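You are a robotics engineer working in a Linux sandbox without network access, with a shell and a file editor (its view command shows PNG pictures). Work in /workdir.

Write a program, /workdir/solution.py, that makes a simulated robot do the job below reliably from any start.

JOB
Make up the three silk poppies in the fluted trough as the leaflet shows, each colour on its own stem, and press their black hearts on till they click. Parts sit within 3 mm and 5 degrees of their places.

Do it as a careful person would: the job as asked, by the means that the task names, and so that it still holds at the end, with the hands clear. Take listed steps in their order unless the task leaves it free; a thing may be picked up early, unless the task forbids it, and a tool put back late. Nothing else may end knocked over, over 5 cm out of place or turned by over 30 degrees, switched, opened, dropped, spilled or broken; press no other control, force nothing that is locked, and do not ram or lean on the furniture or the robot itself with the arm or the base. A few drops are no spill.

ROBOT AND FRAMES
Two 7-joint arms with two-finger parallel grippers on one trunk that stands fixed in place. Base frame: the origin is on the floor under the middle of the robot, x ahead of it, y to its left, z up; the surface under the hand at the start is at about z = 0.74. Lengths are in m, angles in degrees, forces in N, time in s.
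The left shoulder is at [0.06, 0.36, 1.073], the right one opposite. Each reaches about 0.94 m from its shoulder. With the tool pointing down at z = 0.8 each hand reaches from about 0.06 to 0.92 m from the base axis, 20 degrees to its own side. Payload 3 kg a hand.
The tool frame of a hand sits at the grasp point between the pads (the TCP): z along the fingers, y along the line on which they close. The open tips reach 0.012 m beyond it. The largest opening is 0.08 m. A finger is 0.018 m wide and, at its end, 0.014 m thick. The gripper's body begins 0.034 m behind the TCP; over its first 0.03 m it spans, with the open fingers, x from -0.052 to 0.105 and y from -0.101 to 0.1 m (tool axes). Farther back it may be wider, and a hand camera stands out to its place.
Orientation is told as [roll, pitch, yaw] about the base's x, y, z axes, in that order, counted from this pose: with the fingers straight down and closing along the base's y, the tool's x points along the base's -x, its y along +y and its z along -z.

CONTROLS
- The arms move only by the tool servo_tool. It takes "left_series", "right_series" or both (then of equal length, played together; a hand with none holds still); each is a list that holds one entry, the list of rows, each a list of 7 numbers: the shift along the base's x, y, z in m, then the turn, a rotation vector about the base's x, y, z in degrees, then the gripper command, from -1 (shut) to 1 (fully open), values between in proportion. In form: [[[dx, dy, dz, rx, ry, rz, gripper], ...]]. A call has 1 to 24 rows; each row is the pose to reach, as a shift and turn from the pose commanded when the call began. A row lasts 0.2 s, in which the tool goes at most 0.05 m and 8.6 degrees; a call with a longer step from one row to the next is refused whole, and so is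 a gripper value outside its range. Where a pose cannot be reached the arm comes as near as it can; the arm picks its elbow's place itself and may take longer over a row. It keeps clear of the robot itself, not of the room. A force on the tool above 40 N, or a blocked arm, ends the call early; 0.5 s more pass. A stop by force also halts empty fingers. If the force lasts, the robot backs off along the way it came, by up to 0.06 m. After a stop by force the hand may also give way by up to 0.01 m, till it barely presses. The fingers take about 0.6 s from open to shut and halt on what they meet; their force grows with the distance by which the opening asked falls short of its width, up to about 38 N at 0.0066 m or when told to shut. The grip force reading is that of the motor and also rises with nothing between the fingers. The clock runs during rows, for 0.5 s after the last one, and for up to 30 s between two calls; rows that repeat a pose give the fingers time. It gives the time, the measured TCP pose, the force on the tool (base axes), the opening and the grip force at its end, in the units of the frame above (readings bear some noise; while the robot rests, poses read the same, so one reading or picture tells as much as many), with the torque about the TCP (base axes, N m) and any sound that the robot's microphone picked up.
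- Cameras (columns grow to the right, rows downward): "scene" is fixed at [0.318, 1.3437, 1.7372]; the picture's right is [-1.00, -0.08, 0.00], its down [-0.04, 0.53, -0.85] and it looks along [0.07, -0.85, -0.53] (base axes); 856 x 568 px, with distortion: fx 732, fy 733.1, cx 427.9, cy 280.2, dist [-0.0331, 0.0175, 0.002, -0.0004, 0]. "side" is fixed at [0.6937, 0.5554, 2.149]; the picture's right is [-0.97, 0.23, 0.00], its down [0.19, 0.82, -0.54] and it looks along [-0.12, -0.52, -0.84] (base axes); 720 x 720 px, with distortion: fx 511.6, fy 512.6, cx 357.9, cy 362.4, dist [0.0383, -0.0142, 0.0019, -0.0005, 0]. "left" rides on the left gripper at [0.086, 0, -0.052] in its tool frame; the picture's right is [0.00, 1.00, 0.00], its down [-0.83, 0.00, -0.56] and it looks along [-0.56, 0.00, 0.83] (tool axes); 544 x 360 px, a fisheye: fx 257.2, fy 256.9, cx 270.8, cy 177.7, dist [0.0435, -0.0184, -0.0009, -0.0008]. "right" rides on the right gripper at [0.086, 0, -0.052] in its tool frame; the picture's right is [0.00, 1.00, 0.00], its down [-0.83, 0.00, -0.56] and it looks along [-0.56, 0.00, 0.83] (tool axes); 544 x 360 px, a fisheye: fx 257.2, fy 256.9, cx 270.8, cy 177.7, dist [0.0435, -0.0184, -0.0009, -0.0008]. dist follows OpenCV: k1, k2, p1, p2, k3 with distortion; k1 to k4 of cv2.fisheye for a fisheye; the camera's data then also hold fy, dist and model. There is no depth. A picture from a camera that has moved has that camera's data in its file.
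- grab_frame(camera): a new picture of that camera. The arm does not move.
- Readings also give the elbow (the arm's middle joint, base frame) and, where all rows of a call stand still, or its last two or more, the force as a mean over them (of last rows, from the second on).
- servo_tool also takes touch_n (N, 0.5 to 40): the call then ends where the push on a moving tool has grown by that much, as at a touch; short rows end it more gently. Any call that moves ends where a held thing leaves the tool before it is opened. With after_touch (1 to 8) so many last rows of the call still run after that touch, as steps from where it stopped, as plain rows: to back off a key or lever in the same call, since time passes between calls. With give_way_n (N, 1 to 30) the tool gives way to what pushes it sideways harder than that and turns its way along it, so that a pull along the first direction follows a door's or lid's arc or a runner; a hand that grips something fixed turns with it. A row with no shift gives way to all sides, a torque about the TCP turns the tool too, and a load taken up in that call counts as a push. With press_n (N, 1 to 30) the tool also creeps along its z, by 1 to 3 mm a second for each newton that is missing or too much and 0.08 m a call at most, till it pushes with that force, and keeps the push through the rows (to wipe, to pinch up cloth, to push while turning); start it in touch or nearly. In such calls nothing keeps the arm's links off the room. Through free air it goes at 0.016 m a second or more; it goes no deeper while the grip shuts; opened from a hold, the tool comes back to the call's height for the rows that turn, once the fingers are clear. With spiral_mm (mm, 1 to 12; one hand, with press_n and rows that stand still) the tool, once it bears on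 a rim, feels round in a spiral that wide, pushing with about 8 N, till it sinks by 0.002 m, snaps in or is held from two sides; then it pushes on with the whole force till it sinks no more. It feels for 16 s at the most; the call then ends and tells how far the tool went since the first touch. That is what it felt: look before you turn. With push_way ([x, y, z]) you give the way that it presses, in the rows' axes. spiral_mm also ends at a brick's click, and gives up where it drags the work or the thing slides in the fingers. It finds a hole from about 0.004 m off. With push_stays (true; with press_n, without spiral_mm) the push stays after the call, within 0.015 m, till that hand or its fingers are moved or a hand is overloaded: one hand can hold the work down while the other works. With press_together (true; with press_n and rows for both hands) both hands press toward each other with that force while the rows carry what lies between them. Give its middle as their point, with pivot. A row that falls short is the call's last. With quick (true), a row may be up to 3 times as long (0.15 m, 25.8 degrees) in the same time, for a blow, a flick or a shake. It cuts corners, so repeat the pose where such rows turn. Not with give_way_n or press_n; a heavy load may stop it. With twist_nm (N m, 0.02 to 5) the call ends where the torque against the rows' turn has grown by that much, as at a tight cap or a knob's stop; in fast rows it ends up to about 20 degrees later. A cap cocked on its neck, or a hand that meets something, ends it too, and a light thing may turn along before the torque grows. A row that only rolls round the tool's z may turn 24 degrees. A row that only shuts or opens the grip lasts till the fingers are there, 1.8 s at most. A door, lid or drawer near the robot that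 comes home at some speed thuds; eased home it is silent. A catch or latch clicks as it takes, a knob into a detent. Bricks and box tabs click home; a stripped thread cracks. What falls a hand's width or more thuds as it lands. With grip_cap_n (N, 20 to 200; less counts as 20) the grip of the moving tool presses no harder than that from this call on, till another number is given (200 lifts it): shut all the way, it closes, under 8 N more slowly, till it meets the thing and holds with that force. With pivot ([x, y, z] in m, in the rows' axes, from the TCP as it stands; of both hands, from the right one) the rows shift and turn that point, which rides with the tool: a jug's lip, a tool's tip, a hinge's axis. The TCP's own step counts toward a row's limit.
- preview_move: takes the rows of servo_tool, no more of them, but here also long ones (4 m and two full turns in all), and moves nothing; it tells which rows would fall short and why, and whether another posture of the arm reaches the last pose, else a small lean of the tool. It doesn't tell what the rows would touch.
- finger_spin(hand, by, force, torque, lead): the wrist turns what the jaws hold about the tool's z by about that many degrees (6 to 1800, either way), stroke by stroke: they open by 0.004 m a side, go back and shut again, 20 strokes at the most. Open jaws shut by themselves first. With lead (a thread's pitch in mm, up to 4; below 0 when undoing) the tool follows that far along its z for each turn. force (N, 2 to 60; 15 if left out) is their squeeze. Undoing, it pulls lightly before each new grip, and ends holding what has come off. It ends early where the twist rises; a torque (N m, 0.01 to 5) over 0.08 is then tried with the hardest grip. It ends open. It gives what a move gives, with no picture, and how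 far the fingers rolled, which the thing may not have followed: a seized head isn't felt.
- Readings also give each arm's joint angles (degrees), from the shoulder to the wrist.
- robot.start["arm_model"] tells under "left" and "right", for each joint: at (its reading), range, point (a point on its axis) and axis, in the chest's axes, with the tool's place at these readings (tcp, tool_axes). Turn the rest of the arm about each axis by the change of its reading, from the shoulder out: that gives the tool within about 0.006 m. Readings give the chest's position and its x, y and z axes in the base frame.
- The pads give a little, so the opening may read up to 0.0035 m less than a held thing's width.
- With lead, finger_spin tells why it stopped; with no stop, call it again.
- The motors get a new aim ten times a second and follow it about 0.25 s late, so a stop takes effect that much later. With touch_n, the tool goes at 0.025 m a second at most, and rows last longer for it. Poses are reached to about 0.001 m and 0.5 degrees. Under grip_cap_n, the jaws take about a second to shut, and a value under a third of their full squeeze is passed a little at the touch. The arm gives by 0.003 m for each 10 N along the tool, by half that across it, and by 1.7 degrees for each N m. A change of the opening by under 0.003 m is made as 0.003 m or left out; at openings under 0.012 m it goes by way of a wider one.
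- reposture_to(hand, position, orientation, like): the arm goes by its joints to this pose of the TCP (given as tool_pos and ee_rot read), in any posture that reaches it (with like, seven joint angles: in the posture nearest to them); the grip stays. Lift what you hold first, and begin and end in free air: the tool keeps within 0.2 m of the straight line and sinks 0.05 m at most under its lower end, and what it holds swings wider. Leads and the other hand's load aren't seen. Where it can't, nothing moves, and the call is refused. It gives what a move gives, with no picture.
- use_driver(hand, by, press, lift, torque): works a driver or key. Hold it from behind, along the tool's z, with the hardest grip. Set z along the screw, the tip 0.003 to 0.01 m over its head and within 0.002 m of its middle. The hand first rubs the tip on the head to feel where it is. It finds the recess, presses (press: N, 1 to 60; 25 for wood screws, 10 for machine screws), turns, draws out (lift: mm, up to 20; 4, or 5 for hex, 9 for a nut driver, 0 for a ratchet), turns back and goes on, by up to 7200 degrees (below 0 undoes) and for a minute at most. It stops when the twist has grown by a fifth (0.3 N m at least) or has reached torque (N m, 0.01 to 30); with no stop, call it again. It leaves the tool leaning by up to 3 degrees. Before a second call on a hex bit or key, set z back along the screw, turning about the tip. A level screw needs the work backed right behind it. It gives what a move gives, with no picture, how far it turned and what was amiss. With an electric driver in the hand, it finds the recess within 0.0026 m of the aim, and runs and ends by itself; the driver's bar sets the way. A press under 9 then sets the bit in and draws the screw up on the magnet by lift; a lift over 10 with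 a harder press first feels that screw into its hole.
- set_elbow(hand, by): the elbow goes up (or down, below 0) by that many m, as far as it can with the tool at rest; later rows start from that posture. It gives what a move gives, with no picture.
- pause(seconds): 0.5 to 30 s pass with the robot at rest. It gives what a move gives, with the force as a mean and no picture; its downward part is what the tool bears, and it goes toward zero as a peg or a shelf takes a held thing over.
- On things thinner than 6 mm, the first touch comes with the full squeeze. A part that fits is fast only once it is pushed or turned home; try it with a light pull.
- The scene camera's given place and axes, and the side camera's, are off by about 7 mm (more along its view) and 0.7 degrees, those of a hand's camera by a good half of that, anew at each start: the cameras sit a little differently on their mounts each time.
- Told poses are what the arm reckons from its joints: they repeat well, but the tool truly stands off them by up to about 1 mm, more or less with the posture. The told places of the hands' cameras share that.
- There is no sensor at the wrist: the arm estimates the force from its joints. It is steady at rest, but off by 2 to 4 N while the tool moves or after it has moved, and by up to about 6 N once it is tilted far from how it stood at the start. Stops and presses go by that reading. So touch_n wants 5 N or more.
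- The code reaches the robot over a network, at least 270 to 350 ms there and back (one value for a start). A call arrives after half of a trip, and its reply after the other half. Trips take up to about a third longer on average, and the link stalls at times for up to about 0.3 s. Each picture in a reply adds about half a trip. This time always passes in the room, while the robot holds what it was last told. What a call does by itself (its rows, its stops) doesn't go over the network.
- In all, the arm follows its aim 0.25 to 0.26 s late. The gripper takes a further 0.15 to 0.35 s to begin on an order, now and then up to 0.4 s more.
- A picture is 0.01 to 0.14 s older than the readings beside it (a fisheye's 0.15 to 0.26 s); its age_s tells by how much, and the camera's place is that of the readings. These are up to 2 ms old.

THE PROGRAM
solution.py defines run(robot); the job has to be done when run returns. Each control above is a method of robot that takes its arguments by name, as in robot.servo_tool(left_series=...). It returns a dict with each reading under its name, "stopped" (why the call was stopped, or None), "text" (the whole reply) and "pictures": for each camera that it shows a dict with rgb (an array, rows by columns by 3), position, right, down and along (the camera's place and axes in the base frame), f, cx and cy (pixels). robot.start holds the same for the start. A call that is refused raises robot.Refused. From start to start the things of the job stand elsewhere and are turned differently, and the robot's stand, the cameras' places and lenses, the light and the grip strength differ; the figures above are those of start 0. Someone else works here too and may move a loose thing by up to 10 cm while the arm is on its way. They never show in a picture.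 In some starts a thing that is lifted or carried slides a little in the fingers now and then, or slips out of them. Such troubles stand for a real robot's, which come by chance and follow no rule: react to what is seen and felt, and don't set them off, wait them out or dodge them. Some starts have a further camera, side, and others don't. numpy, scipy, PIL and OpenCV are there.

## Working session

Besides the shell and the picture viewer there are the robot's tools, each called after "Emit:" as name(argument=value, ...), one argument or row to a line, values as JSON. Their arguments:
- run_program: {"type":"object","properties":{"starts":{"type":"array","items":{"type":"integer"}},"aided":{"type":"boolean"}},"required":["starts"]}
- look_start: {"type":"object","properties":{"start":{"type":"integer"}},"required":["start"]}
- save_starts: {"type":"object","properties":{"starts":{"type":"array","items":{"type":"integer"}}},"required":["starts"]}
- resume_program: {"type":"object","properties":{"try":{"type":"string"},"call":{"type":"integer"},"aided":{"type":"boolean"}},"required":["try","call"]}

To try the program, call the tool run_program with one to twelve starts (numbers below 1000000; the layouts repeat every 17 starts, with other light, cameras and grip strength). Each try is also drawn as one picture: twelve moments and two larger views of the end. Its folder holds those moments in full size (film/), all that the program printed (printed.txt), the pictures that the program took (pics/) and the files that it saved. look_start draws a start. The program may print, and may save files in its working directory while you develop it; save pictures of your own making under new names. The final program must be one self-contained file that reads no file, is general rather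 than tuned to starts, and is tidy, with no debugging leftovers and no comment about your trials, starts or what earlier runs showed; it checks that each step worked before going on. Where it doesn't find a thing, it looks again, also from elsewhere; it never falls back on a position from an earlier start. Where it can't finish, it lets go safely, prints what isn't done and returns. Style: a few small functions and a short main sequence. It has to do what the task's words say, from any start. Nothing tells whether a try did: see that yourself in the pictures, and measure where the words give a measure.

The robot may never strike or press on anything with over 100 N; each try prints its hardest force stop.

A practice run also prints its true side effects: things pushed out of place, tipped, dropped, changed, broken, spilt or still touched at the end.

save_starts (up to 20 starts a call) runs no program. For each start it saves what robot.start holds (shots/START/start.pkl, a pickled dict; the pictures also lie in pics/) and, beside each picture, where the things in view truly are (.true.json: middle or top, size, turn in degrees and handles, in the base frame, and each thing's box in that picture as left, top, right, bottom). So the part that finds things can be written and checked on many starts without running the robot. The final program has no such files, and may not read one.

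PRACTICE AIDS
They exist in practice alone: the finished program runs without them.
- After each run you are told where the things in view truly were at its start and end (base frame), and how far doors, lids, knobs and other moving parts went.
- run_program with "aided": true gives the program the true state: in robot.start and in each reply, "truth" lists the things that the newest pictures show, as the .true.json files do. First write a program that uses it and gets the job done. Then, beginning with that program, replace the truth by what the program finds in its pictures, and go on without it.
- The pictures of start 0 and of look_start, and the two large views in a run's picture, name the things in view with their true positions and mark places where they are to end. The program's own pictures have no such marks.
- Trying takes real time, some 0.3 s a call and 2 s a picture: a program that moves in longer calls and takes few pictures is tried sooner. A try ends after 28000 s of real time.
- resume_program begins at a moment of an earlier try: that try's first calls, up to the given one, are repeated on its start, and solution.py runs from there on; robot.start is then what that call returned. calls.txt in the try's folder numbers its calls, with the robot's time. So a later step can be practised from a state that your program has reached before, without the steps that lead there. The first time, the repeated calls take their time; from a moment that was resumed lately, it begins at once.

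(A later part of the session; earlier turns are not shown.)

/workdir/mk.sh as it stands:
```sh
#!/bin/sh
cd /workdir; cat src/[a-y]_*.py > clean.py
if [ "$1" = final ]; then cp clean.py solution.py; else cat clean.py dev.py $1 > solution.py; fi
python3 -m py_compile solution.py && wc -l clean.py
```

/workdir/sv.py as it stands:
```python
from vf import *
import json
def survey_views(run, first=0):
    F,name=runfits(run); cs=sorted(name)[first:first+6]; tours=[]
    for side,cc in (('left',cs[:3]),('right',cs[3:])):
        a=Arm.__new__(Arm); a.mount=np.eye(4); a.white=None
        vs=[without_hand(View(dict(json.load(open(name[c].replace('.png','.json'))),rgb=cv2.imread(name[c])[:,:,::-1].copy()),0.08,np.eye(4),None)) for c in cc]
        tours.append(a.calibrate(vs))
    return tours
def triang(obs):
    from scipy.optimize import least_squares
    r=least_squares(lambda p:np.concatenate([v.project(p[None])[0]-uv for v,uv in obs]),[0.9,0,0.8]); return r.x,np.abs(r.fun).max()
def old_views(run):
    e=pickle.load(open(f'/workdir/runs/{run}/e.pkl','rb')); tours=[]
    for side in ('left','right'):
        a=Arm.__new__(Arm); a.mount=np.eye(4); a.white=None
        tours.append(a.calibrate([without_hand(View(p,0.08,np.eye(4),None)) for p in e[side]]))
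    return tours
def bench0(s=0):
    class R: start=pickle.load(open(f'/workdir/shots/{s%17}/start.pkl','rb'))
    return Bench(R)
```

Emit:
run_program(
  starts=[412,413,414,415,416,417,418,419,420,421,422,423],
)

```text
start 412: the program ran to its end; ended at 1445 s after 829 calls; force stops 0; side effects: none; picture: runs/053_start412/film.png
truly, at the start (base frame, m): fluted trough middle [0.767, -0.054, 0.767], turned -68.0 degrees; short stem middle [0.86, 0.198, 0.812], turned -90.0 degrees; leaf pair middle [0.781, 0.148, 0.748], turned -86.0 degrees; flower calyx middle [0.694, 0.153, 0.744], turned -97.0 degrees; wide petal ring middle [0.854, -0.303, 0.748], turned -90.0 degrees; small petal cup middle [0.676, -0.389, 0.751], turned -99.0 degrees; long stem middle [0.86, 0.299, 0.842], turned -90.0 degrees; leaf pair middle [0.798, 0.226, 0.748], turned -30.0 degrees; flower calyx middle [0.822, 0.103, 0.744], turned -9.0 degrees; wide petal ring middle [0.879, -0.433, 0.748], turned -61.0 degrees; small petal cup middle [0.626, -0.226, 0.751], turned -38.0 degrees; medium stem middle [0.86, 0.247, 0.827], turned -90.0 degrees; leaf pair middle [0.726, 0.377, 0.748], turned 4.0 degrees; flower calyx middle [0.8, 0.278, 0.744], turned -5.0 degrees; wide petal ring middle [0.759, -0.27, 0.748], turned -10.0 degrees; small petal cup middle [0.592, -0.326, 0.751], turned 14.0 degrees
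truly, at the end (base frame, m): fluted trough middle [0.767, -0.054, 0.767], turned -68.0 degrees; short stem middle [0.735, 0.024, 0.826], turned -101.0 degrees; leaf pair middle [0.766, -0.055, 0.854], turned -42.0 degrees; flower calyx middle [0.799, -0.133, 0.901], turned -26.0 degrees; wide petal ring middle [0.735, 0.024, 0.884], turned -131.0 degrees; small petal cup middle [0.735, 0.025, 0.892], turned -95.0 degrees; long stem middle [0.766, -0.055, 0.856], turned -110.0 degrees; leaf pair middle [0.735, 0.025, 0.83], turned 139.0 degrees; flower calyx middle [0.735, 0.025, 0.871], turned 49.0 degrees; wide petal ring middle [0.765, -0.056, 0.944], turned -68.0 degrees; small petal cup middle [0.765, -0.056, 0.952], turned -32.0 degrees; medium stem middle [0.799, -0.133, 0.841], turned -170.0 degrees; leaf pair middle [0.798, -0.133, 0.842], turned -42.0 degrees; flower calyx middle [0.765, -0.056, 0.931], turned -27.0 degrees; wide petal ring middle [0.799, -0.133, 0.914], turned -65.0 degrees; small petal cup middle [0.799, -0.133, 0.922], turned 41.0 degrees

start 413: the program ran to its end; ended at 1501 s after 838 calls; force stops 0; side effects: none; picture: runs/053_start413/film.png
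truly, at the start (base frame, m): fluted trough middle [0.721, -0.039, 0.767], turned -87.0 degrees; short stem middle [0.86, 0.198, 0.812], turned -90.0 degrees; leaf pair middle [0.808, 0.081, 0.748], turned -69.0 degrees; flower calyx middle [0.655, 0.184, 0.744], turned -92.0 degrees; wide petal ring middle [0.815, -0.313, 0.748], turned -75.0 degrees; small petal cup middle [0.692, -0.405, 0.751], turned -89.0 degrees; long stem middle [0.86, 0.299, 0.842], turned -90.0 degrees; leaf pair middle [0.785, 0.22, 0.748], turned -17.0 degrees; flower calyx middle [0.569, 0.168, 0.744], turned -19.0 degrees; wide petal ring middle [0.853, -0.422, 0.748], turned -19.0 degrees; small petal cup middle [0.584, -0.208, 0.751], turned -48.0 degrees; medium stem middle [0.86, 0.247, 0.827], turned -90.0 degrees; leaf pair middle [0.785, 0.352, 0.748], turned 25.0 degrees; flower calyx middle [0.648, 0.274, 0.744], turned -30.0 degrees; wide petal ring middle [0.874, -0.193, 0.748], turned 27.0 degrees; small petal cup middle [0.699, -0.346, 0.751], turned -15.0 degrees
truly, at the end (base frame, m): fluted trough middle [0.716, -0.042, 0.767], turned -87.0 degrees; short stem middle [0.712, 0.043, 0.826], turned -111.0 degrees; leaf pair middle [0.712, 0.043, 0.83], turned -62.0 degrees; flower calyx middle [0.719, -0.127, 0.901], turned -123.0 degrees; wide petal ring middle [0.712, 0.043, 0.884], turned 129.0 degrees; small petal cup middle [0.711, 0.043, 0.892], turned -123.0 degrees; long stem middle [0.716, -0.042, 0.856], turned -116.0 degrees; leaf pair middle [0.719, -0.126, 0.842], turned -64.0 degrees; flower calyx middle [0.716, -0.042, 0.931], turned -34.0 degrees; wide petal ring middle [0.716, -0.042, 0.944], turned 55.0 degrees; small petal cup middle [0.716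, -0.042, 0.952], turned -51.0 degrees; medium stem middle [0.719, -0.127, 0.841], turned -164.0 degrees; leaf pair middle [0.716, -0.042, 0.854], turned -63.0 degrees; flower calyx middle [0.711, 0.043, 0.871], turned -97.0 degrees; wide petal ring middle [0.719, -0.127, 0.914], turned -87.0 degrees; small petal cup middle [0.719, -0.127, 0.922], turned -51.0 degrees
the leaves of the red poppy: the trough was in the way and has been slid aside

start 414: the program ran to its end; ended at 1784 s after 1079 calls; force stops 0; side effects: none; picture: runs/053_start414/film.png
truly, at the start (base frame, m): fluted trough middle [0.782, -0.044, 0.767], turned -91.0 degrees; short stem middle [0.86, 0.198, 0.812], turned -90.0 degrees; leaf pair middle [0.794, 0.134, 0.748], turned -91.0 degrees; flower calyx middle [0.714, 0.056, 0.744], turned -87.0 degrees; wide petal ring middle [0.829, -0.309, 0.748], turned -79.0 degrees; small petal cup middle [0.609, -0.425, 0.751], turned -86.0 degrees; long stem middle [0.86, 0.299, 0.842], turned -90.0 degrees; leaf pair middle [0.804, 0.249, 0.748], turned -64.0 degrees; flower calyx middle [0.715, 0.231, 0.744], turned -60.0 degrees; wide petal ring middle [0.897, -0.43, 0.748], turned -33.0 degrees; small petal cup middle [0.615, -0.184, 0.751], turned -51.0 degrees; medium stem middle [0.86, 0.247, 0.827], turned -90.0 degrees; leaf pair middle [0.787, 0.397, 0.748], turned 4.0 degrees; flower calyx middle [0.594, 0.176, 0.744], turned -10.0 degrees; wide petal ring middle [0.811, -0.212, 0.748], turned -3.0 degrees; small petal cup middle [0.653, -0.262, 0.751], turned -13.0 degrees
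truly, at the end (base frame, m): fluted trough middle [0.782, -0.044, 0.767], turned -91.0 degrees; short stem middle [0.783, 0.041, 0.826], turned -114.0 degrees; leaf pair middle [0.782, -0.044, 0.854], turned -65.0 degrees; flower calyx middle [0.783, 0.041, 0.871], turned -104.0 degrees; wide petal ring middle [0.783, 0.041, 0.884], turned -163.0 degrees; small petal cup middle [0.783, 0.041, 0.892], turned -126.0 degrees; long stem middle [0.782, -0.044, 0.856], turned -110.0 degrees; leaf pair middle [0.782, 0.042, 0.83], turned -66.0 degrees; flower calyx middle [0.782, -0.044, 0.931], turned -62.0 degrees; wide petal ring middle [0.782, -0.044, 0.944], turned 54.0 degrees; small petal cup middle [0.782, -0.044, 0.952], turned -54.0 degrees; medium stem middle [0.781, -0.128, 0.841], turned -166.0 degrees; leaf pair middle [0.78, -0.129, 0.842], turned 114.0 degrees; flower calyx middle [0.781, -0.128, 0.901], turned -25.0 degrees; wide petal ring middle [0.781, -0.128, 0.914], turned -18.0 degrees; small petal cup middle [0.781, -0.128, 0.922], turned 89.0 degrees
the leaves of the blue poppy: the green leaves is not where it was

start 415: the program ran to its end; ended at 1605 s after 871 calls; force stops 0; side effects: none; picture: runs/053_start415/film.png
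truly, at the start (base frame, m): fluted trough middle [0.742, -0.038, 0.767], turned -111.0 degrees; short stem middle [0.86, 0.198, 0.812], turned -90.0 degrees; leaf pair middle [0.783, 0.144, 0.748], turned -83.0 degrees; flower calyx middle [0.613, 0.05, 0.744], turned -59.0 degrees; wide petal ring middle [0.872, -0.288, 0.748], turned -55.0 degrees; small petal cup middle [0.722, -0.438, 0.751], turned -86.0 degrees; long stem middle [0.86, 0.299, 0.842], turned -90.0 degrees; leaf pair middle [0.761, 0.216, 0.748], turned 0.0 degrees; flower calyx middle [0.693, 0.157, 0.744], turned -48.0 degrees; wide petal ring middle [0.756, -0.318, 0.748], turned -48.0 degrees; small petal cup middle [0.662, -0.232, 0.751], turned -29.0 degrees; medium stem middle [0.86, 0.247, 0.827], turned -90.0 degrees; leaf pair middle [0.734, 0.396, 0.748], turned 18.0 degrees; flower calyx middle [0.747, 0.31, 0.744], turned 21.0 degrees; wide petal ring middle [0.779, -0.227, 0.748], turned -3.0 degrees; small petal cup middle [0.574, -0.331, 0.751], turned 6.0 degrees
truly, at the end (base frame, m): fluted trough middle [0.742, -0.038, 0.767], turned -111.0 degrees; short stem middle [0.772, 0.042, 0.826], turned -136.0 degrees; leaf pair middle [0.741, -0.039, 0.854], turned -86.0 degrees; flower calyx middle [0.711, -0.117, 0.901], turned -104.0 degrees; wide petal ring middle [0.772, 0.041, 0.884], turned -111.0 degrees; small petal cup middle [0.772, 0.041, 0.892], turned -148.0 degrees; long stem middle [0.741, -0.038, 0.856], turned -118.0 degrees; leaf pair middle [0.772, 0.041, 0.83], turned -85.0 degrees; flower calyx middle [0.742, -0.039, 0.931], turned -55.0 degrees; wide petal ring middle [0.742, -0.039, 0.944], turned 34.0 degrees; small petal cup middle [0.742,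 -0.039, 0.952], turned -74.0 degrees; medium stem middle [0.711, -0.117, 0.841], turned -159.0 degrees; leaf pair middle [0.711, -0.117, 0.842], turned -86.0 degrees; flower calyx middle [0.772, 0.041, 0.871], turned 9.0 degrees; wide petal ring middle [0.711, -0.117, 0.914], turned -38.0 degrees; small petal cup middle [0.711, -0.117, 0.922], turned 73.0 degrees
the calyx of the blue poppy: the green calyx is not where it was

start 416: the program ran to its end; ended at 1550 s after 873 calls; force stops 0; side effects: none; picture: runs/053_start416/film.png
truly, at the start (base frame, m): fluted trough middle [0.75, -0.033, 0.767], turned -103.0 degrees; short stem middle [0.86, 0.198, 0.812], turned -90.0 degrees; leaf pair middle [0.765, 0.154, 0.748], turned -70.0 degrees; flower calyx middle [0.582, 0.125, 0.744], turned -60.0 degrees; wide petal ring middle [0.887, -0.284, 0.748], turned -107.0 degrees; small petal cup middle [0.584, -0.434, 0.751], turned -87.0 degrees; long stem middle [0.86, 0.299, 0.842], turned -90.0 degrees; leaf pair middle [0.786, 0.241, 0.748], turned -33.0 degrees; flower calyx middle [0.682, 0.129, 0.744], turned -10.0 degrees; wide petal ring middle [0.867, -0.455, 0.748], turned -25.0 degrees; small petal cup middle [0.596, -0.165, 0.751], turned -7.0 degrees; medium stem middle [0.86, 0.247, 0.827], turned -90.0 degrees; leaf pair middle [0.744, 0.382, 0.748], turned 7.0 degrees; flower calyx middle [0.721, 0.298, 0.744], turned 8.0 degrees; wide petal ring middle [0.778, -0.217, 0.748], turned 11.0 degrees; small petal cup middle [0.8, -0.375, 0.751], turned 37.0 degrees
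truly, at the end (base frame, m): fluted trough middle [0.75, -0.033, 0.767], turned -103.0 degrees; short stem middle [0.77, 0.05, 0.826], turned -128.0 degrees; leaf pair middle [0.771, 0.05, 0.83], turned -79.0 degrees; flower calyx middle [0.73, -0.116, 0.901], turned -103.0 degrees; wide petal ring middle [0.77, 0.049, 0.884], turned 112.0 degrees; small petal cup middle [0.77, 0.049, 0.892], turned -140.0 degrees; long stem middle [0.75, -0.034, 0.856], turned -115.0 degrees; leaf pair middle [0.75, -0.034, 0.854], turned -79.0 degrees; flower calyx middle [0.75, -0.034, 0.931], turned -28.0 degrees; wide petal ring middle [0.75, -0.034, 0.944], turned 42.0 degrees; small petal cup middle [0.75, -0.034, 0.952], turned 4.0 degrees; medium stem middle [0.731, -0.116, 0.841], turned 170.0 degrees; leaf pair middle [0.731, -0.116, 0.842], turned -79.0 degrees; flower calyx middle [0.77, 0.049, 0.871], turned -56.0 degrees; wide petal ring middle [0.731, -0.115, 0.914], turned -32.0 degrees; small petal cup middle [0.73, -0.115, 0.922], turned 77.0 degrees

start 417: the program ran to its end; ended at 1862 s after 990 calls; force stops 0; side effects: poppy heart1 on the floor; picture: runs/053_start417/film.png
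truly, at the start (base frame, m): fluted trough middle [0.713, -0.034, 0.767], turned -102.0 degrees; short stem middle [0.86, 0.198, 0.812], turned -90.0 degrees; leaf pair middle [0.791, 0.153, 0.748], turned -77.0 degrees; flower calyx middle [0.603, 0.04, 0.744], turned -98.0 degrees; wide petal ring middle [0.785, -0.326, 0.748], turned -73.0 degrees; small petal cup middle [0.595, -0.417, 0.751], turned -95.0 degrees; long stem middle [0.86, 0.299, 0.842], turned -90.0 degrees; leaf pair middle [0.748, 0.253, 0.748], turned -49.0 degrees; flower calyx middle [0.744, 0.139, 0.744], turned -63.0 degrees; wide petal ring middle [0.855, -0.457, 0.748], turned -43.0 degrees; small petal cup middle [0.599, -0.208, 0.751], turned -39.0 degrees; medium stem middle [0.86, 0.247, 0.827], turned -90.0 degrees; leaf pair middle [0.671, 0.389, 0.748], turned 2.0 degrees; flower calyx middle [0.671, 0.213, 0.744], turned -27.0 degrees; wide petal ring middle [0.773, -0.217, 0.748], turned -15.0 degrees; small petal cup middle [0.589, -0.337, 0.751], turned -32.0 degrees
truly, at the end (base frame, m): fluted trough middle [0.713, -0.034, 0.767], turned -102.0 degrees; short stem middle [0.731, 0.05, 0.826], turned -126.0 degrees; leaf pair middle [0.731, 0.05, 0.83], turned -77.0 degrees; flower calyx middle [0.713, -0.034, 0.931], turned -97.0 degrees; wide petal ring middle [0.731, 0.049, 0.884], turned -102.0 degrees; small petal cup middle [0.731, 0.049, 0.892], turned -138.0 degrees; long stem middle [0.713, -0.034, 0.856], turned -112.0 degrees; leaf pair middle [0.695, -0.117, 0.842], turned -79.0 degrees; flower calyx middle [0.731, 0.049, 0.871], turned -18.0 degrees; wide petal ring middle [0.713, -0.034, 0.944], turned 41.0 degrees; small petal cup middle [0.713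, -0.034, 0.952], turned -67.0 degrees; medium stem middle [0.695, -0.117, 0.841], turned -176.0 degrees; leaf pair middle [0.713, -0.033, 0.854], turned -79.0 degrees; flower calyx middle [0.695, -0.117, 0.901], turned -108.0 degrees; wide petal ring middle [0.695, -0.117, 0.914], turned -104.0 degrees; small petal cup middle [0.695, -0.117, 0.922], turned 77.0 degrees
the heart of the red poppy: the left arm stopped: stopped in row 5 (left hand): the held thing left the tool; the commanded pose is now the measured one
the heart of the red poppy: the black heart is not to be seen
the heart of the red poppy: the black heart is not to be seen
the heart of the red poppy: the black heart is not to be seen
the heart of the red poppy: the black heart is not to be seen
the heart of the red poppy: the black heart is not to be seen
the heart of the red poppy: the black heart is not to be seen
the heart of the red poppy: the black heart is not to be seen
the heart of the red poppy: the black heart is not to be seen
the heart of the red poppy: the black heart is not to be seen
the heart of the red poppy: the black heart is not to be seen
the heart of the red poppy: the black heart is not to be seen
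Not done: the heart of the red poppy.
Not done: the parts that come after it.

start 418: the program ran to its end; ended at 1674 s after 791 calls; force stops 0; side effects: poppy calyx2 on the floor; picture: runs/053_start418/film.png
truly, at the start (base frame, m): fluted trough middle [0.751, -0.034, 0.767], turned -101.0 degrees; short stem middle [0.86, 0.198, 0.812], turned -90.0 degrees; leaf pair middle [0.877, 0.026, 0.748], turned -68.0 degrees; flower calyx middle [0.692, 0.12, 0.744], turned -93.0 degrees; wide petal ring middle [0.797, -0.326, 0.748], turned -92.0 degrees; small petal cup middle [0.72, -0.436, 0.751], turned -38.0 degrees; long stem middle [0.86, 0.299, 0.842], turned -90.0 degrees; leaf pair middle [0.768, 0.218, 0.748], turned -19.0 degrees; flower calyx middle [0.607, 0.203, 0.744], turned -22.0 degrees; wide petal ring middle [0.823, -0.43, 0.748], turned -7.0 degrees; small petal cup middle [0.713, -0.262, 0.751], turned -54.0 degrees; medium stem middle [0.86, 0.247, 0.827], turned -90.0 degrees; leaf pair middle [0.829, 0.378, 0.748], turned -2.0 degrees; flower calyx middle [0.747, 0.264, 0.744], turned 14.0 degrees; wide petal ring middle [0.855, -0.224, 0.748], turned 7.0 degrees; small petal cup middle [0.594, -0.286, 0.751], turned 15.0 degrees
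truly, at the end (base frame, m): fluted trough middle [0.747, -0.035, 0.767], turned -102.0 degrees; short stem middle [0.765, 0.048, 0.826], turned -115.0 degrees; leaf pair middle [0.764, 0.048, 0.83], turned -85.0 degrees; flower calyx middle [0.73, -0.119, 0.901], turned -109.0 degrees; wide petal ring middle [0.797, -0.326, 0.748], turned -92.0 degrees; small petal cup middle [0.72, -0.436, 0.751], turned -38.0 degrees; long stem middle [0.744, -0.037, 0.856], turned -110.0 degrees; leaf pair middle [0.729, -0.119, 0.842], turned -77.0 degrees; flower calyx middle [0.742, -0.038, 0.931], turned -51.0 degrees; wide petal ring middle [0.823, -0.43, 0.748], turned -7.0 degrees; small petal cup middle [0.713, -0.262, 0.751], turned -54.0 degrees; medium stem middle [0.729, -0.119, 0.841], turned -177.0 degrees; leaf pair middle [0.744, -0.037, 0.854], turned -76.0 degrees; flower calyx middle [0.436, 0.436, 0.004], turned -84.0 degrees; wide petal ring middle [0.855, -0.224, 0.748], turned 7.0 degrees; small petal cup middle [0.594, -0.286, 0.751], turned 15.0 degrees
the leaves of the red poppy: the trough was in the way and has been slid aside
the calyx of the blue poppy: the left arm stopped: stopped in row 5 (left hand): the held thing left the tool; the commanded pose is now the measured one
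the calyx of the red poppy: the green calyx is not where it seemed to be
the calyx of the red poppy: the green calyx is not where it seemed to be
the calyx of the red poppy: the green calyx is not where it seemed to be
the calyx of the red poppy: the green calyx is not where it seemed to be
the calyx of the red poppy: the green calyx is not where it seemed to be
the calyx of the red poppy: the green calyx is not where it seemed to be
the calyx of the red poppy: the green calyx is not to be seen
the calyx of the red poppy: the green calyx is not where it was
the calyx of the red poppy: the green calyx is not to be seen
the calyx of the red poppy: the green calyx is not to be seen
the calyx of the red poppy: the green calyx is not where it seemed to be
the calyx of the red poppy: the green calyx is not where it seemed to be
Not done: the calyx of the red poppy.
Not done: the parts that come after it.

start 419: the program ran to its end; ended at 1297 s after 741 calls; force stops 0; side effects: none; picture: runs/053_start419/film.png
truly, at the start (base frame, m): fluted trough middle [0.725, -0.049, 0.767], turned -79.0 degrees; short stem middle [0.86, 0.198, 0.812], turned -90.0 degrees; leaf pair middle [0.757, 0.166, 0.748], turned -80.0 degrees; flower calyx middle [0.611, 0.113, 0.744], turned -100.0 degrees; wide petal ring middle [0.754, -0.317, 0.748], turned -89.0 degrees; small petal cup middle [0.584, -0.414, 0.751], turned -53.0 degrees; long stem middle [0.86, 0.299, 0.842], turned -90.0 degrees; leaf pair middle [0.772, 0.251, 0.748], turned -27.0 degrees; flower calyx middle [0.658, 0.138, 0.744], turned -55.0 degrees; wide petal ring middle [0.812, -0.432, 0.748], turned -48.0 degrees; small petal cup middle [0.596, -0.16, 0.751], turned -67.0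 degrees; medium stem middle [0.86, 0.247, 0.827], turned -90.0 degrees; leaf pair middle [0.682, 0.392, 0.748], turned 34.0 degrees; flower calyx middle [0.639, 0.316, 0.744], turned 3.0 degrees; wide petal ring middle [0.801, -0.235, 0.748], turned -21.0 degrees; small petal cup middle [0.712, -0.245, 0.751], turned 15.0 degrees
truly, at the end (base frame, m): fluted trough middle [0.725, -0.049, 0.767], turned -79.0 degrees; short stem middle [0.709, 0.035, 0.826], turned -108.0 degrees; leaf pair middle [0.709, 0.035, 0.83], turned -55.0 degrees; flower calyx middle [0.726, -0.049, 0.931], turned -134.0 degrees; wide petal ring middle [0.709, 0.034, 0.884], turned 136.0 degrees; small petal cup middle [0.709, 0.034, 0.892], turned -115.0 degrees; long stem middle [0.725, -0.049, 0.856], turned -116.0 degrees; leaf pair middle [0.726, -0.049, 0.854], turned -54.0 degrees; flower calyx middle [0.709, 0.034, 0.871], turned -26.0 degrees; wide petal ring middle [0.726, -0.049, 0.944], turned -79.0 degrees; small petal cup middle [0.726, -0.05, 0.952], turned -44.0 degrees; medium stem middle [0.741, -0.132, 0.841], turned -165.0 degrees; leaf pair middle [0.741, -0.132, 0.842], turned -55.0 degrees; flower calyx middle [0.741, -0.132, 0.901], turned -36.0 degrees; wide petal ring middle [0.741, -0.132, 0.914], turned -81.0 degrees; small petal cup middle [0.741, -0.132, 0.922], turned 28.0 degrees

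start 420: the program ran to its end; ended at 1299 s after 590 calls; force stops 0; side effects: none; picture: runs/053_start420/film.png
truly, at the start (base frame, m): fluted trough middle [0.759, -0.05, 0.767], turned -114.0 degrees; short stem middle [0.86, 0.198, 0.812], turned -90.0 degrees; leaf pair middle [0.815, 0.145, 0.748], turned -63.0 degrees; flower calyx middle [0.626, 0.092, 0.744], turned -37.0 degrees; wide petal ring middle [0.785, -0.328, 0.748], turned -75.0 degrees; small petal cup middle [0.606, -0.428, 0.751], turned -41.0 degrees; long stem middle [0.86, 0.299, 0.842], turned -90.0 degrees; leaf pair middle [0.747, 0.178, 0.748], turned -54.0 degrees; flower calyx middle [0.676, 0.233, 0.744], turned -50.0 degrees; wide petal ring middle [0.78, -0.43, 0.748], turned -12.0 degrees; small petal cup middle [0.61, -0.242, 0.751], turned -12.0 degrees; medium stem middle [0.86, 0.247, 0.827], turned -90.0 degrees; leaf pair middle [0.662, 0.385, 0.748], turned 33.0 degrees; flower calyx middle [0.619, 0.32, 0.744], turned 7.0 degrees; wide petal ring middle [0.76, -0.232, 0.748], turned -6.0 degrees; small petal cup middle [0.696, -0.317, 0.751], turned -22.0 degrees
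truly, at the end (base frame, m): fluted trough middle [0.759, -0.05, 0.767], turned -114.0 degrees; short stem middle [0.794, 0.028, 0.826], turned -139.0 degrees; leaf pair middle [0.796, 0.027, 0.875], turned -97.0 degrees; flower calyx middle [0.626, 0.092, 0.744], turned -37.0 degrees; wide petal ring middle [0.785, -0.328, 0.748], turned -75.0 degrees; small petal cup middle [0.606, -0.428, 0.751], turned -41.0 degrees; long stem middle [0.759, -0.05, 0.856], turned -118.0 degrees; leaf pair middle [0.759, -0.05, 0.854], turned -92.0 degrees; flower calyx middle [0.676, 0.233, 0.744], turned -50.0 degrees; wide petal ring middle [0.78, -0.43, 0.748], turned -12.0 degrees; small petal cup middle [0.61, -0.242, 0.751], turned -12.0 degrees; medium stem middle [0.724, -0.127, 0.841], turned -178.0 degrees; leaf pair middle [0.724, -0.128, 0.842], turned -107.0 degrees; flower calyx middle [0.619, 0.32, 0.744], turned 7.0 degrees; wide petal ring middle [0.76, -0.232, 0.748], turned -6.0 degrees; small petal cup middle [0.696, -0.317, 0.751], turned -22.0 degrees
the leaves of the red poppy: it has not stayed in its place
the leaves of the red poppy: the green leaves is not where it seemed to be
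the leaves of the red poppy: the green leaves is not where it seemed to be
the leaves of the red poppy: the green leaves is not where it seemed to be
the leaves of the red poppy: the green leaves is not where it seemed to be
the leaves of the red poppy: the green leaves is not where it seemed to be
the leaves of the red poppy: the green leaves is not where it seemed to be
the leaves of the red poppy: the green leaves is not where it seemed to be
the leaves of the red poppy: the green leaves is not where it seemed to be
the leaves of the red poppy: the green leaves is not where it seemed to be
the leaves of the red poppy: the green leaves is not where it seemed to be
the leaves of the red poppy: the green leaves is not to be seen
Not done: the leaves of the red poppy.
Not done: the parts that come after it.

start 421: the program ran to its end; ended at 2562 s after 1394 calls; force stops 0; side effects: none; picture: runs/053_start421/film.png
truly, at the start (base frame, m): fluted trough middle [0.757, -0.04, 0.767], turned -94.0 degrees; short stem middle [0.86, 0.198, 0.812], turned -90.0 degrees; leaf pair middle [0.843, 0.087, 0.748], turned -93.0 degrees; flower calyx middle [0.648, 0.153, 0.744], turned -62.0 degrees; wide petal ring middle [0.798, -0.306, 0.748], turned -85.0 degrees; small petal cup middle [0.714, -0.462, 0.751], turned -108.0 degrees; long stem middle [0.86, 0.299, 0.842], turned -90.0 degrees; leaf pair middle [0.796, 0.186, 0.748], turned -34.0 degrees; flower calyx middle [0.614, 0.223, 0.744], turned -43.0 degrees; wide petal ring middle [0.897, -0.447, 0.748], turned -58.0 degrees; small petal cup middle [0.652, -0.214, 0.751], turned -21.0 degrees; medium stem middle [0.86, 0.247, 0.827], turned -90.0 degrees; leaf pair middle [0.838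, 0.369, 0.748], turned 4.0 degrees; flower calyx middle [0.678, 0.258, 0.744], turned -31.0 degrees; wide petal ring middle [0.802, -0.227, 0.748], turned -7.0 degrees; small petal cup middle [0.761, -0.377, 0.751], turned 18.0 degrees
truly, at the end (base frame, m): fluted trough middle [0.755, -0.039, 0.767], turned -96.0 degrees; short stem middle [0.764, 0.045, 0.826], turned -118.0 degrees; leaf pair middle [0.764, 0.046, 0.83], turned 110.0 degrees; flower calyx middle [0.746, -0.123, 0.901], turned -14.0 degrees; wide petal ring middle [0.764, 0.045, 0.884], turned 120.0 degrees; small petal cup middle [0.764, 0.045, 0.892], turned 156.0 degrees; long stem middle [0.755, -0.039, 0.856], turned -119.0 degrees; leaf pair middle [0.746, -0.124, 0.842], turned -71.0 degrees; flower calyx middle [0.764, 0.045, 0.871], turned -98.0 degrees; wide petal ring middle [0.755, -0.039, 0.944], turned -24.0 degrees; small petal cup middle [0.755, -0.039, 0.952], turned 10.0 degrees; medium stem middle [0.746, -0.123, 0.841], turned 168.0 degrees; leaf pair middle [0.756, -0.039, 0.854], turned -70.0 degrees; flower calyx middle [0.755, -0.039, 0.931], turned -65.0 degrees; wide petal ring middle [0.746, -0.123, 0.914], turned -97.0 degrees; small petal cup middle [0.746, -0.123, 0.922], turned 11.0 degrees
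the leaves of the red poppy: the trough was in the way and has been slid aside
the leaves of the red poppy: the green leaves does not go in
the ring of the blue poppy: the trough was in the way and has been slid aside
the cup of the cream poppy: the cream cup is not where it was
the cup of the cream poppy: the cream cup is not where it was
the cup of the cream poppy: the cream cup is not where it was
the cup of the cream poppy: the cream cup is not where it was
the cup of the cream poppy: the cream cup is not where it was
the cup of the cream poppy: there is no room to take the cream cup to its place
the cup of the cream poppy: there is no room to take the cream cup to its place
the cup of the cream poppy: there is no room to take the cream cup to its place
the cup of the cream poppy: the cream cup is not where it was
the cup of the cream poppy: the trough was in the way and has been slid aside

start 422: the program ran to its end; ended at 1619 s after 909 calls; force stops 0; side effects: none; picture: runs/053_start422/film.png
truly, at the start (base frame, m): fluted trough middle [0.727, -0.051, 0.767], turned -102.0 degrees; short stem middle [0.86, 0.198, 0.812], turned -90.0 degrees; leaf pair middle [0.862, 0.083, 0.748], turned -40.0 degrees; flower calyx middle [0.604, 0.075, 0.744], turned -36.0 degrees; wide petal ring middle [0.767, -0.321, 0.748], turned -65.0 degrees; small petal cup middle [0.572, -0.418, 0.751], turned -70.0 degrees; long stem middle [0.86, 0.299, 0.842], turned -90.0 degrees; leaf pair middle [0.744, 0.205, 0.748], turned -48.0 degrees; flower calyx middle [0.787, 0.108, 0.744], turned -30.0 degrees; wide petal ring middle [0.749, -0.447, 0.748], turned 0.0 degrees; small petal cup middle [0.604, -0.194, 0.751], turned -16.0 degrees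; medium stem middle [0.86, 0.247, 0.827], turned -90.0 degrees; leaf pair middle [0.779, 0.283, 0.748], turned 3.0 degrees; flower calyx middle [0.682, 0.304, 0.744], turned -5.0 degrees; wide petal ring middle [0.856, -0.151, 0.748], turned -7.0 degrees; small petal cup middle [0.78, -0.218, 0.751], turned -2.0 degrees
truly, at the end (base frame, m): fluted trough middle [0.722, -0.052, 0.767], turned -102.0 degrees; short stem middle [0.739, 0.031, 0.826], turned -123.0 degrees; leaf pair middle [0.739, 0.031, 0.83], turned -77.0 degrees; flower calyx middle [0.722, -0.053, 0.931], turned -36.0 degrees; wide petal ring middle [0.739, 0.031, 0.884], turned -176.0 degrees; small petal cup middle [0.739, 0.031, 0.892], turned -137.0 degrees; long stem middle [0.721, -0.052, 0.856], turned -110.0 degrees; leaf pair middle [0.721, -0.052, 0.854], turned -77.0 degrees; flower calyx middle [0.739, 0.03, 0.871], turned 23.0 degrees; wide petal ring middle [0.722, -0.053, 0.944], turned 43.0 degrees; small petal cup middle [0.721, -0.053, 0.952], turned 7.0 degrees; medium stem middle [0.704, -0.136, 0.841], turned 170.0 degrees; leaf pair middle [0.704, -0.135, 0.842], turned -78.0 degrees; flower calyx middle [0.704, -0.135, 0.901], turned -71.0 degrees; wide petal ring middle [0.704, -0.135, 0.914], turned -30.0 degrees; small petal cup middle [0.703, -0.135, 0.922], turned -66.0 degrees
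the ring of the blue poppy: the trough was in the way and has been slid aside

start 423: the program ran to its end; ended at 1551 s after 879 calls; force stops 0; side effects: none; picture: runs/053_start423/film.png
truly, at the start (base frame, m): fluted trough middle [0.736, -0.034, 0.767], turned -77.0 degrees; short stem middle [0.86, 0.198, 0.812], turned -90.0 degrees; leaf pair middle [0.755, 0.148, 0.748], turned -63.0 degrees; flower calyx middle [0.592, 0.079, 0.744], turned -50.0 degrees; wide petal ring middle [0.81, -0.314, 0.748], turned -86.0 degrees; small petal cup middle [0.782, -0.45, 0.751], turned -76.0 degrees; long stem middle [0.86, 0.299, 0.842], turned -90.0 degrees; leaf pair middle [0.771, 0.249, 0.748], turned -24.0 degrees; flower calyx middle [0.668, 0.141, 0.744], turned -8.0 degrees; wide petal ring middle [0.875, -0.449, 0.748], turned -51.0 degrees; small petal cup middle [0.601, -0.228, 0.751], turned -35.0 degrees; medium stem middle [0.86, 0.247, 0.827], turned -90.0 degrees; leaf pair middle [0.76, 0.315, 0.748], turned -26.0 degrees; flower calyx middle [0.635, 0.3, 0.744], turned 4.0 degrees; wide petal ring middle [0.791, -0.234, 0.748], turned 14.0 degrees; small petal cup middle [0.682, -0.326, 0.751], turned 1.0 degrees
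truly, at the end (base frame, m): fluted trough middle [0.736, -0.034, 0.767], turned -77.0 degrees; short stem middle [0.716, 0.048, 0.826], turned -103.0 degrees; leaf pair middle [0.716, 0.049, 0.83], turned -51.0 degrees; flower calyx middle [0.755, -0.117, 0.901], turned -46.0 degrees; wide petal ring middle [0.716, 0.048, 0.884], turned -76.0 degrees; small petal cup middle [0.716, 0.048, 0.892], turned -113.0 degrees; long stem middle [0.736, -0.035, 0.856], turned -105.0 degrees; leaf pair middle [0.735, -0.034, 0.854], turned -49.0 degrees; flower calyx middle [0.716, 0.048, 0.871], turned 10.0 degrees; wide petal ring middle [0.735, -0.034, 0.944], turned -5.0 degrees; small petal cup middle [0.735, -0.035, 0.952], turned -41.0 degrees; medium stem middle [0.755, -0.117, 0.841], turned -170.0 degrees; leaf pair middle [0.754, -0.117, 0.842], turned -52.0 degrees; flower calyx middle [0.735, -0.035, 0.931], turned -6.0 degrees; wide petal ring middle [0.755, -0.117, 0.914], turned -4.0 degrees; small petal cup middle [0.755, -0.117, 0.922], turned 104.0 degrees
```

```bash
cd /workdir; ls runs/053_start417; for r in 417 418 420; do echo == $r; grep -v "grab_frame$\|servo_tool$" runs/053_start$r/calls.txt | head -30; done
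```

```text
calls.txt
film
film.png
pics
printed.txt
solution.py
== 417
112 204.7 s set_elbow
297 556.2 s set_elbow
571 1086.6 s set_elbow
747 1427.9 s set_elbow
== 418
194 369.9 s set_elbow
295 589.1 s set_elbow
298 594.8 s set_elbow
337 671.7 s set_elbow
392 773.9 s set_elbow
465 918.7 s set_elbow
535 1068.3 s set_elbow
554 1118.9 s set_elbow
587 1188.4 s set_elbow
638 1311.6 s set_elbow
641 1314.8 s set_elbow
644 1348.2 s set_elbow
749 1585.9 s set_elbow
752 1589.0 s set_elbow
756 1594.0 s set_elbow
== 420
305 593.2 s set_elbow
511 1104.0 s set_elbow
```

```bash
cd /workdir && cat mkres.py; cat st.py; cat x8.py; ls runs/053_start417/pics | sort -n | head -5; cat runs/053_start417/pics/$(ls runs/053_start417/pics | sort -n | grep json | sed -n 10p)
```

```text
import sys,pickle,base64,os
run,call=sys.argv[1],int(sys.argv[2]); n=int(sys.argv[3]) if len(sys.argv)>3 else 1
T,S=pickle.load(open(f'/workdir/runs/{run}/truth.pkl','rb')); c=max(k for k in S if k<=call); s=S[c]
import numpy as np
def L(x): return x.tolist() if isinstance(x,np.ndarray) else {k:L(v) for k,v in x.items()} if isinstance(x,dict) else [L(v) for v in x] if isinstance(x,(list,tuple)) else bool(x) if isinstance(x,np.bool_) else x
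open('xr.py','w').write('''
def _run(robot):
    robot.start.setdefault('chest position', %r); s = %r
    b = Bench(robot)
    def th(x):
        t = Thing(x[0], x[1], None if x[2] is None else np.array(x[2])); t.shape = [SHAPES[x[0]], *FALLEN.get(x[0], []), *(f.righted for f in FALLEN.get(x[0], []))][x[3]]; t.upset = x[4]; return t
    b.trough, b.rack, b.leaflet = map(th, s['large']); b.parts = list(map(th, s['loose'])); b.mirages = [np.array(m) for m in s['mirages']]
    for f, p in zip(b.flowers, s['flowers']): f.parts = list(map(th, p)); b.parts += f.parts
    for a, (m, w, h) in zip(b.arms, s['arms']): a.mount, a.white = np.array(m), np.array(w)
    b.mishap = True; todo = [(st, f) for st, f in itertools.product(STEPS, b.flowers) if not f.has(st)]
    for st, f in todo[:%d]:
        if not persist(b, f"the {st} of the {f}", mount, f, st): break
    persist(b, 'clear', withdraw)
'''%(s.get('chest',[0,0,1.0728]),L(s),n))
os.system('./mk.sh xr.py'); print('resume at',c,open(f'runs/{run}/calls.txt').readlines()[c-1])
from sv import *
def load_truth(run): return pickle.load(open(f'/workdir/runs/{run}/truth.pkl','rb'))
def truth_at(T,c):
    t=T[c]; return t['things'] if isinstance(t,dict) else t
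def bench_at(run,call):
    T,S=load_truth(run); c=max(k for k in S if k<=call); s=S[c]; b=bench0(int(run.split('start')[1]))
    def th(x):
        t=Thing(x[0],x[1],x[2]); t.shape=[SHAPES[x[0]],*FALLEN.get(x[0],[]),*(f.righted for f in FALLEN.get(x[0],[]))][x[3]]; t.upset=x[4]; return t
    b.trough,b.rack,b.leaflet=map(th,s['large']); b.parts=list(map(th,s['loose'])); b.mirages=s['mirages']
    for f,p in zip(b.flowers,s['flowers']): f.parts=list(map(th,p)); b.parts+=f.parts
    for a,(m,w,h) in zip(b.arms,s['arms']): a.mount,a.white=m,w
    b.call=c; return b
def tours_after(run,b):
    F,name=runfits(run); n=5 if any(t.upset for t in b.loose) else 3; cs=[c for c in sorted(name) if c>b.call][:2*n]; tours=[]
    for a,cc in zip(b.arms,(cs[:n],cs[n:])):
        tours.append([without_hand(View(dict(json.load(open(name[c].replace('.png','.json'))),rgb=cv2.imread(name[c])[:,:,::-1].copy()),0.08,a.mount,a.white)) for c in cc])
    return tours,cs
_arrive = Arm.arrive; _D = dict(rng=None, todo=None)
def _arr(s, *stops, **k):
    if _D['rng'] is None:
        _D['rng'] = np.random.default_rng(int(abs(s.robot.start['right_tool_pos'][0] * 1e4 + s.robot.start['left_tool_pos'][1] * 1e6)))
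        _D['todo'] = {k: int(_D['rng'].integers(0, 3)) for k in STEPS}; _D['todo'] = {k: v if k == 'stem' else -1 for k, v in _D['todo'].items()}
    names = [c.name for c in traceback.extract_stack(limit=8)]
    if s.held and not s.held.upset and 'aim' in names and 'steer' in names and np.linalg.norm((stops[-1] - s.pose)[:2, 3]) > 0.11:
        kind = s.held.kind.split()[-1]
        if _D['todo'][kind] == 0:
            _D['todo'][kind] = -1; poses = s.path(stops, 0.035); at = poses[int(len(poses) * _D['rng'].uniform(0.2, 0.85))]
            s.go(*poses[:[p is at for p in poses].index(True) + 1]); s.go(gap=s.read('finger_gap') + 0.006); s.go(gap=0)
            log('LETGO', s.held, _p(s.pose)); _S['pecks'].append('<%s>' % kind)
            raise Trouble('let go')
        _D['todo'][kind] -= 1
    return _arrive(s, *stops, **k)
Arm.arrive = _arr
_fin = finish
def finish(*a): pass
def assemble(bench):
    dead = []
    for step, flower in itertools.product(STEPS[:1], bench.flowers):
        if flower not in dead and not persist(bench, f"{step} {flower.colour}", mount, flower, step, attempts=7):
            dead.append(flower); _S['pecks'].append('DEAD')
    return True
_print = print
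def print(*a):
    log('PRINT', *a)
    if 'let go' not in a[0]: builtins.print('[%d]' % _S['call'], str(a[0])[:80].replace('the ', ''))
000_left.json
000_left.png
000_right.json
000_right.png
000_scene.json
{"position": [0.4752, -0.4006, 1.0527], "right": [0.0003, 1.0, 0.0029], "down": [0.6898, -0.0022, 0.724], "along": [0.724, 0.0018, -0.6898], "f": 257.2, "cx": 270.8, "cy": 177.7, "fy": 256.9, "dist": [0.0435, -0.0184, -0.0009, -0.0008], "model": "fisheye", "age_s": 0.167}
```

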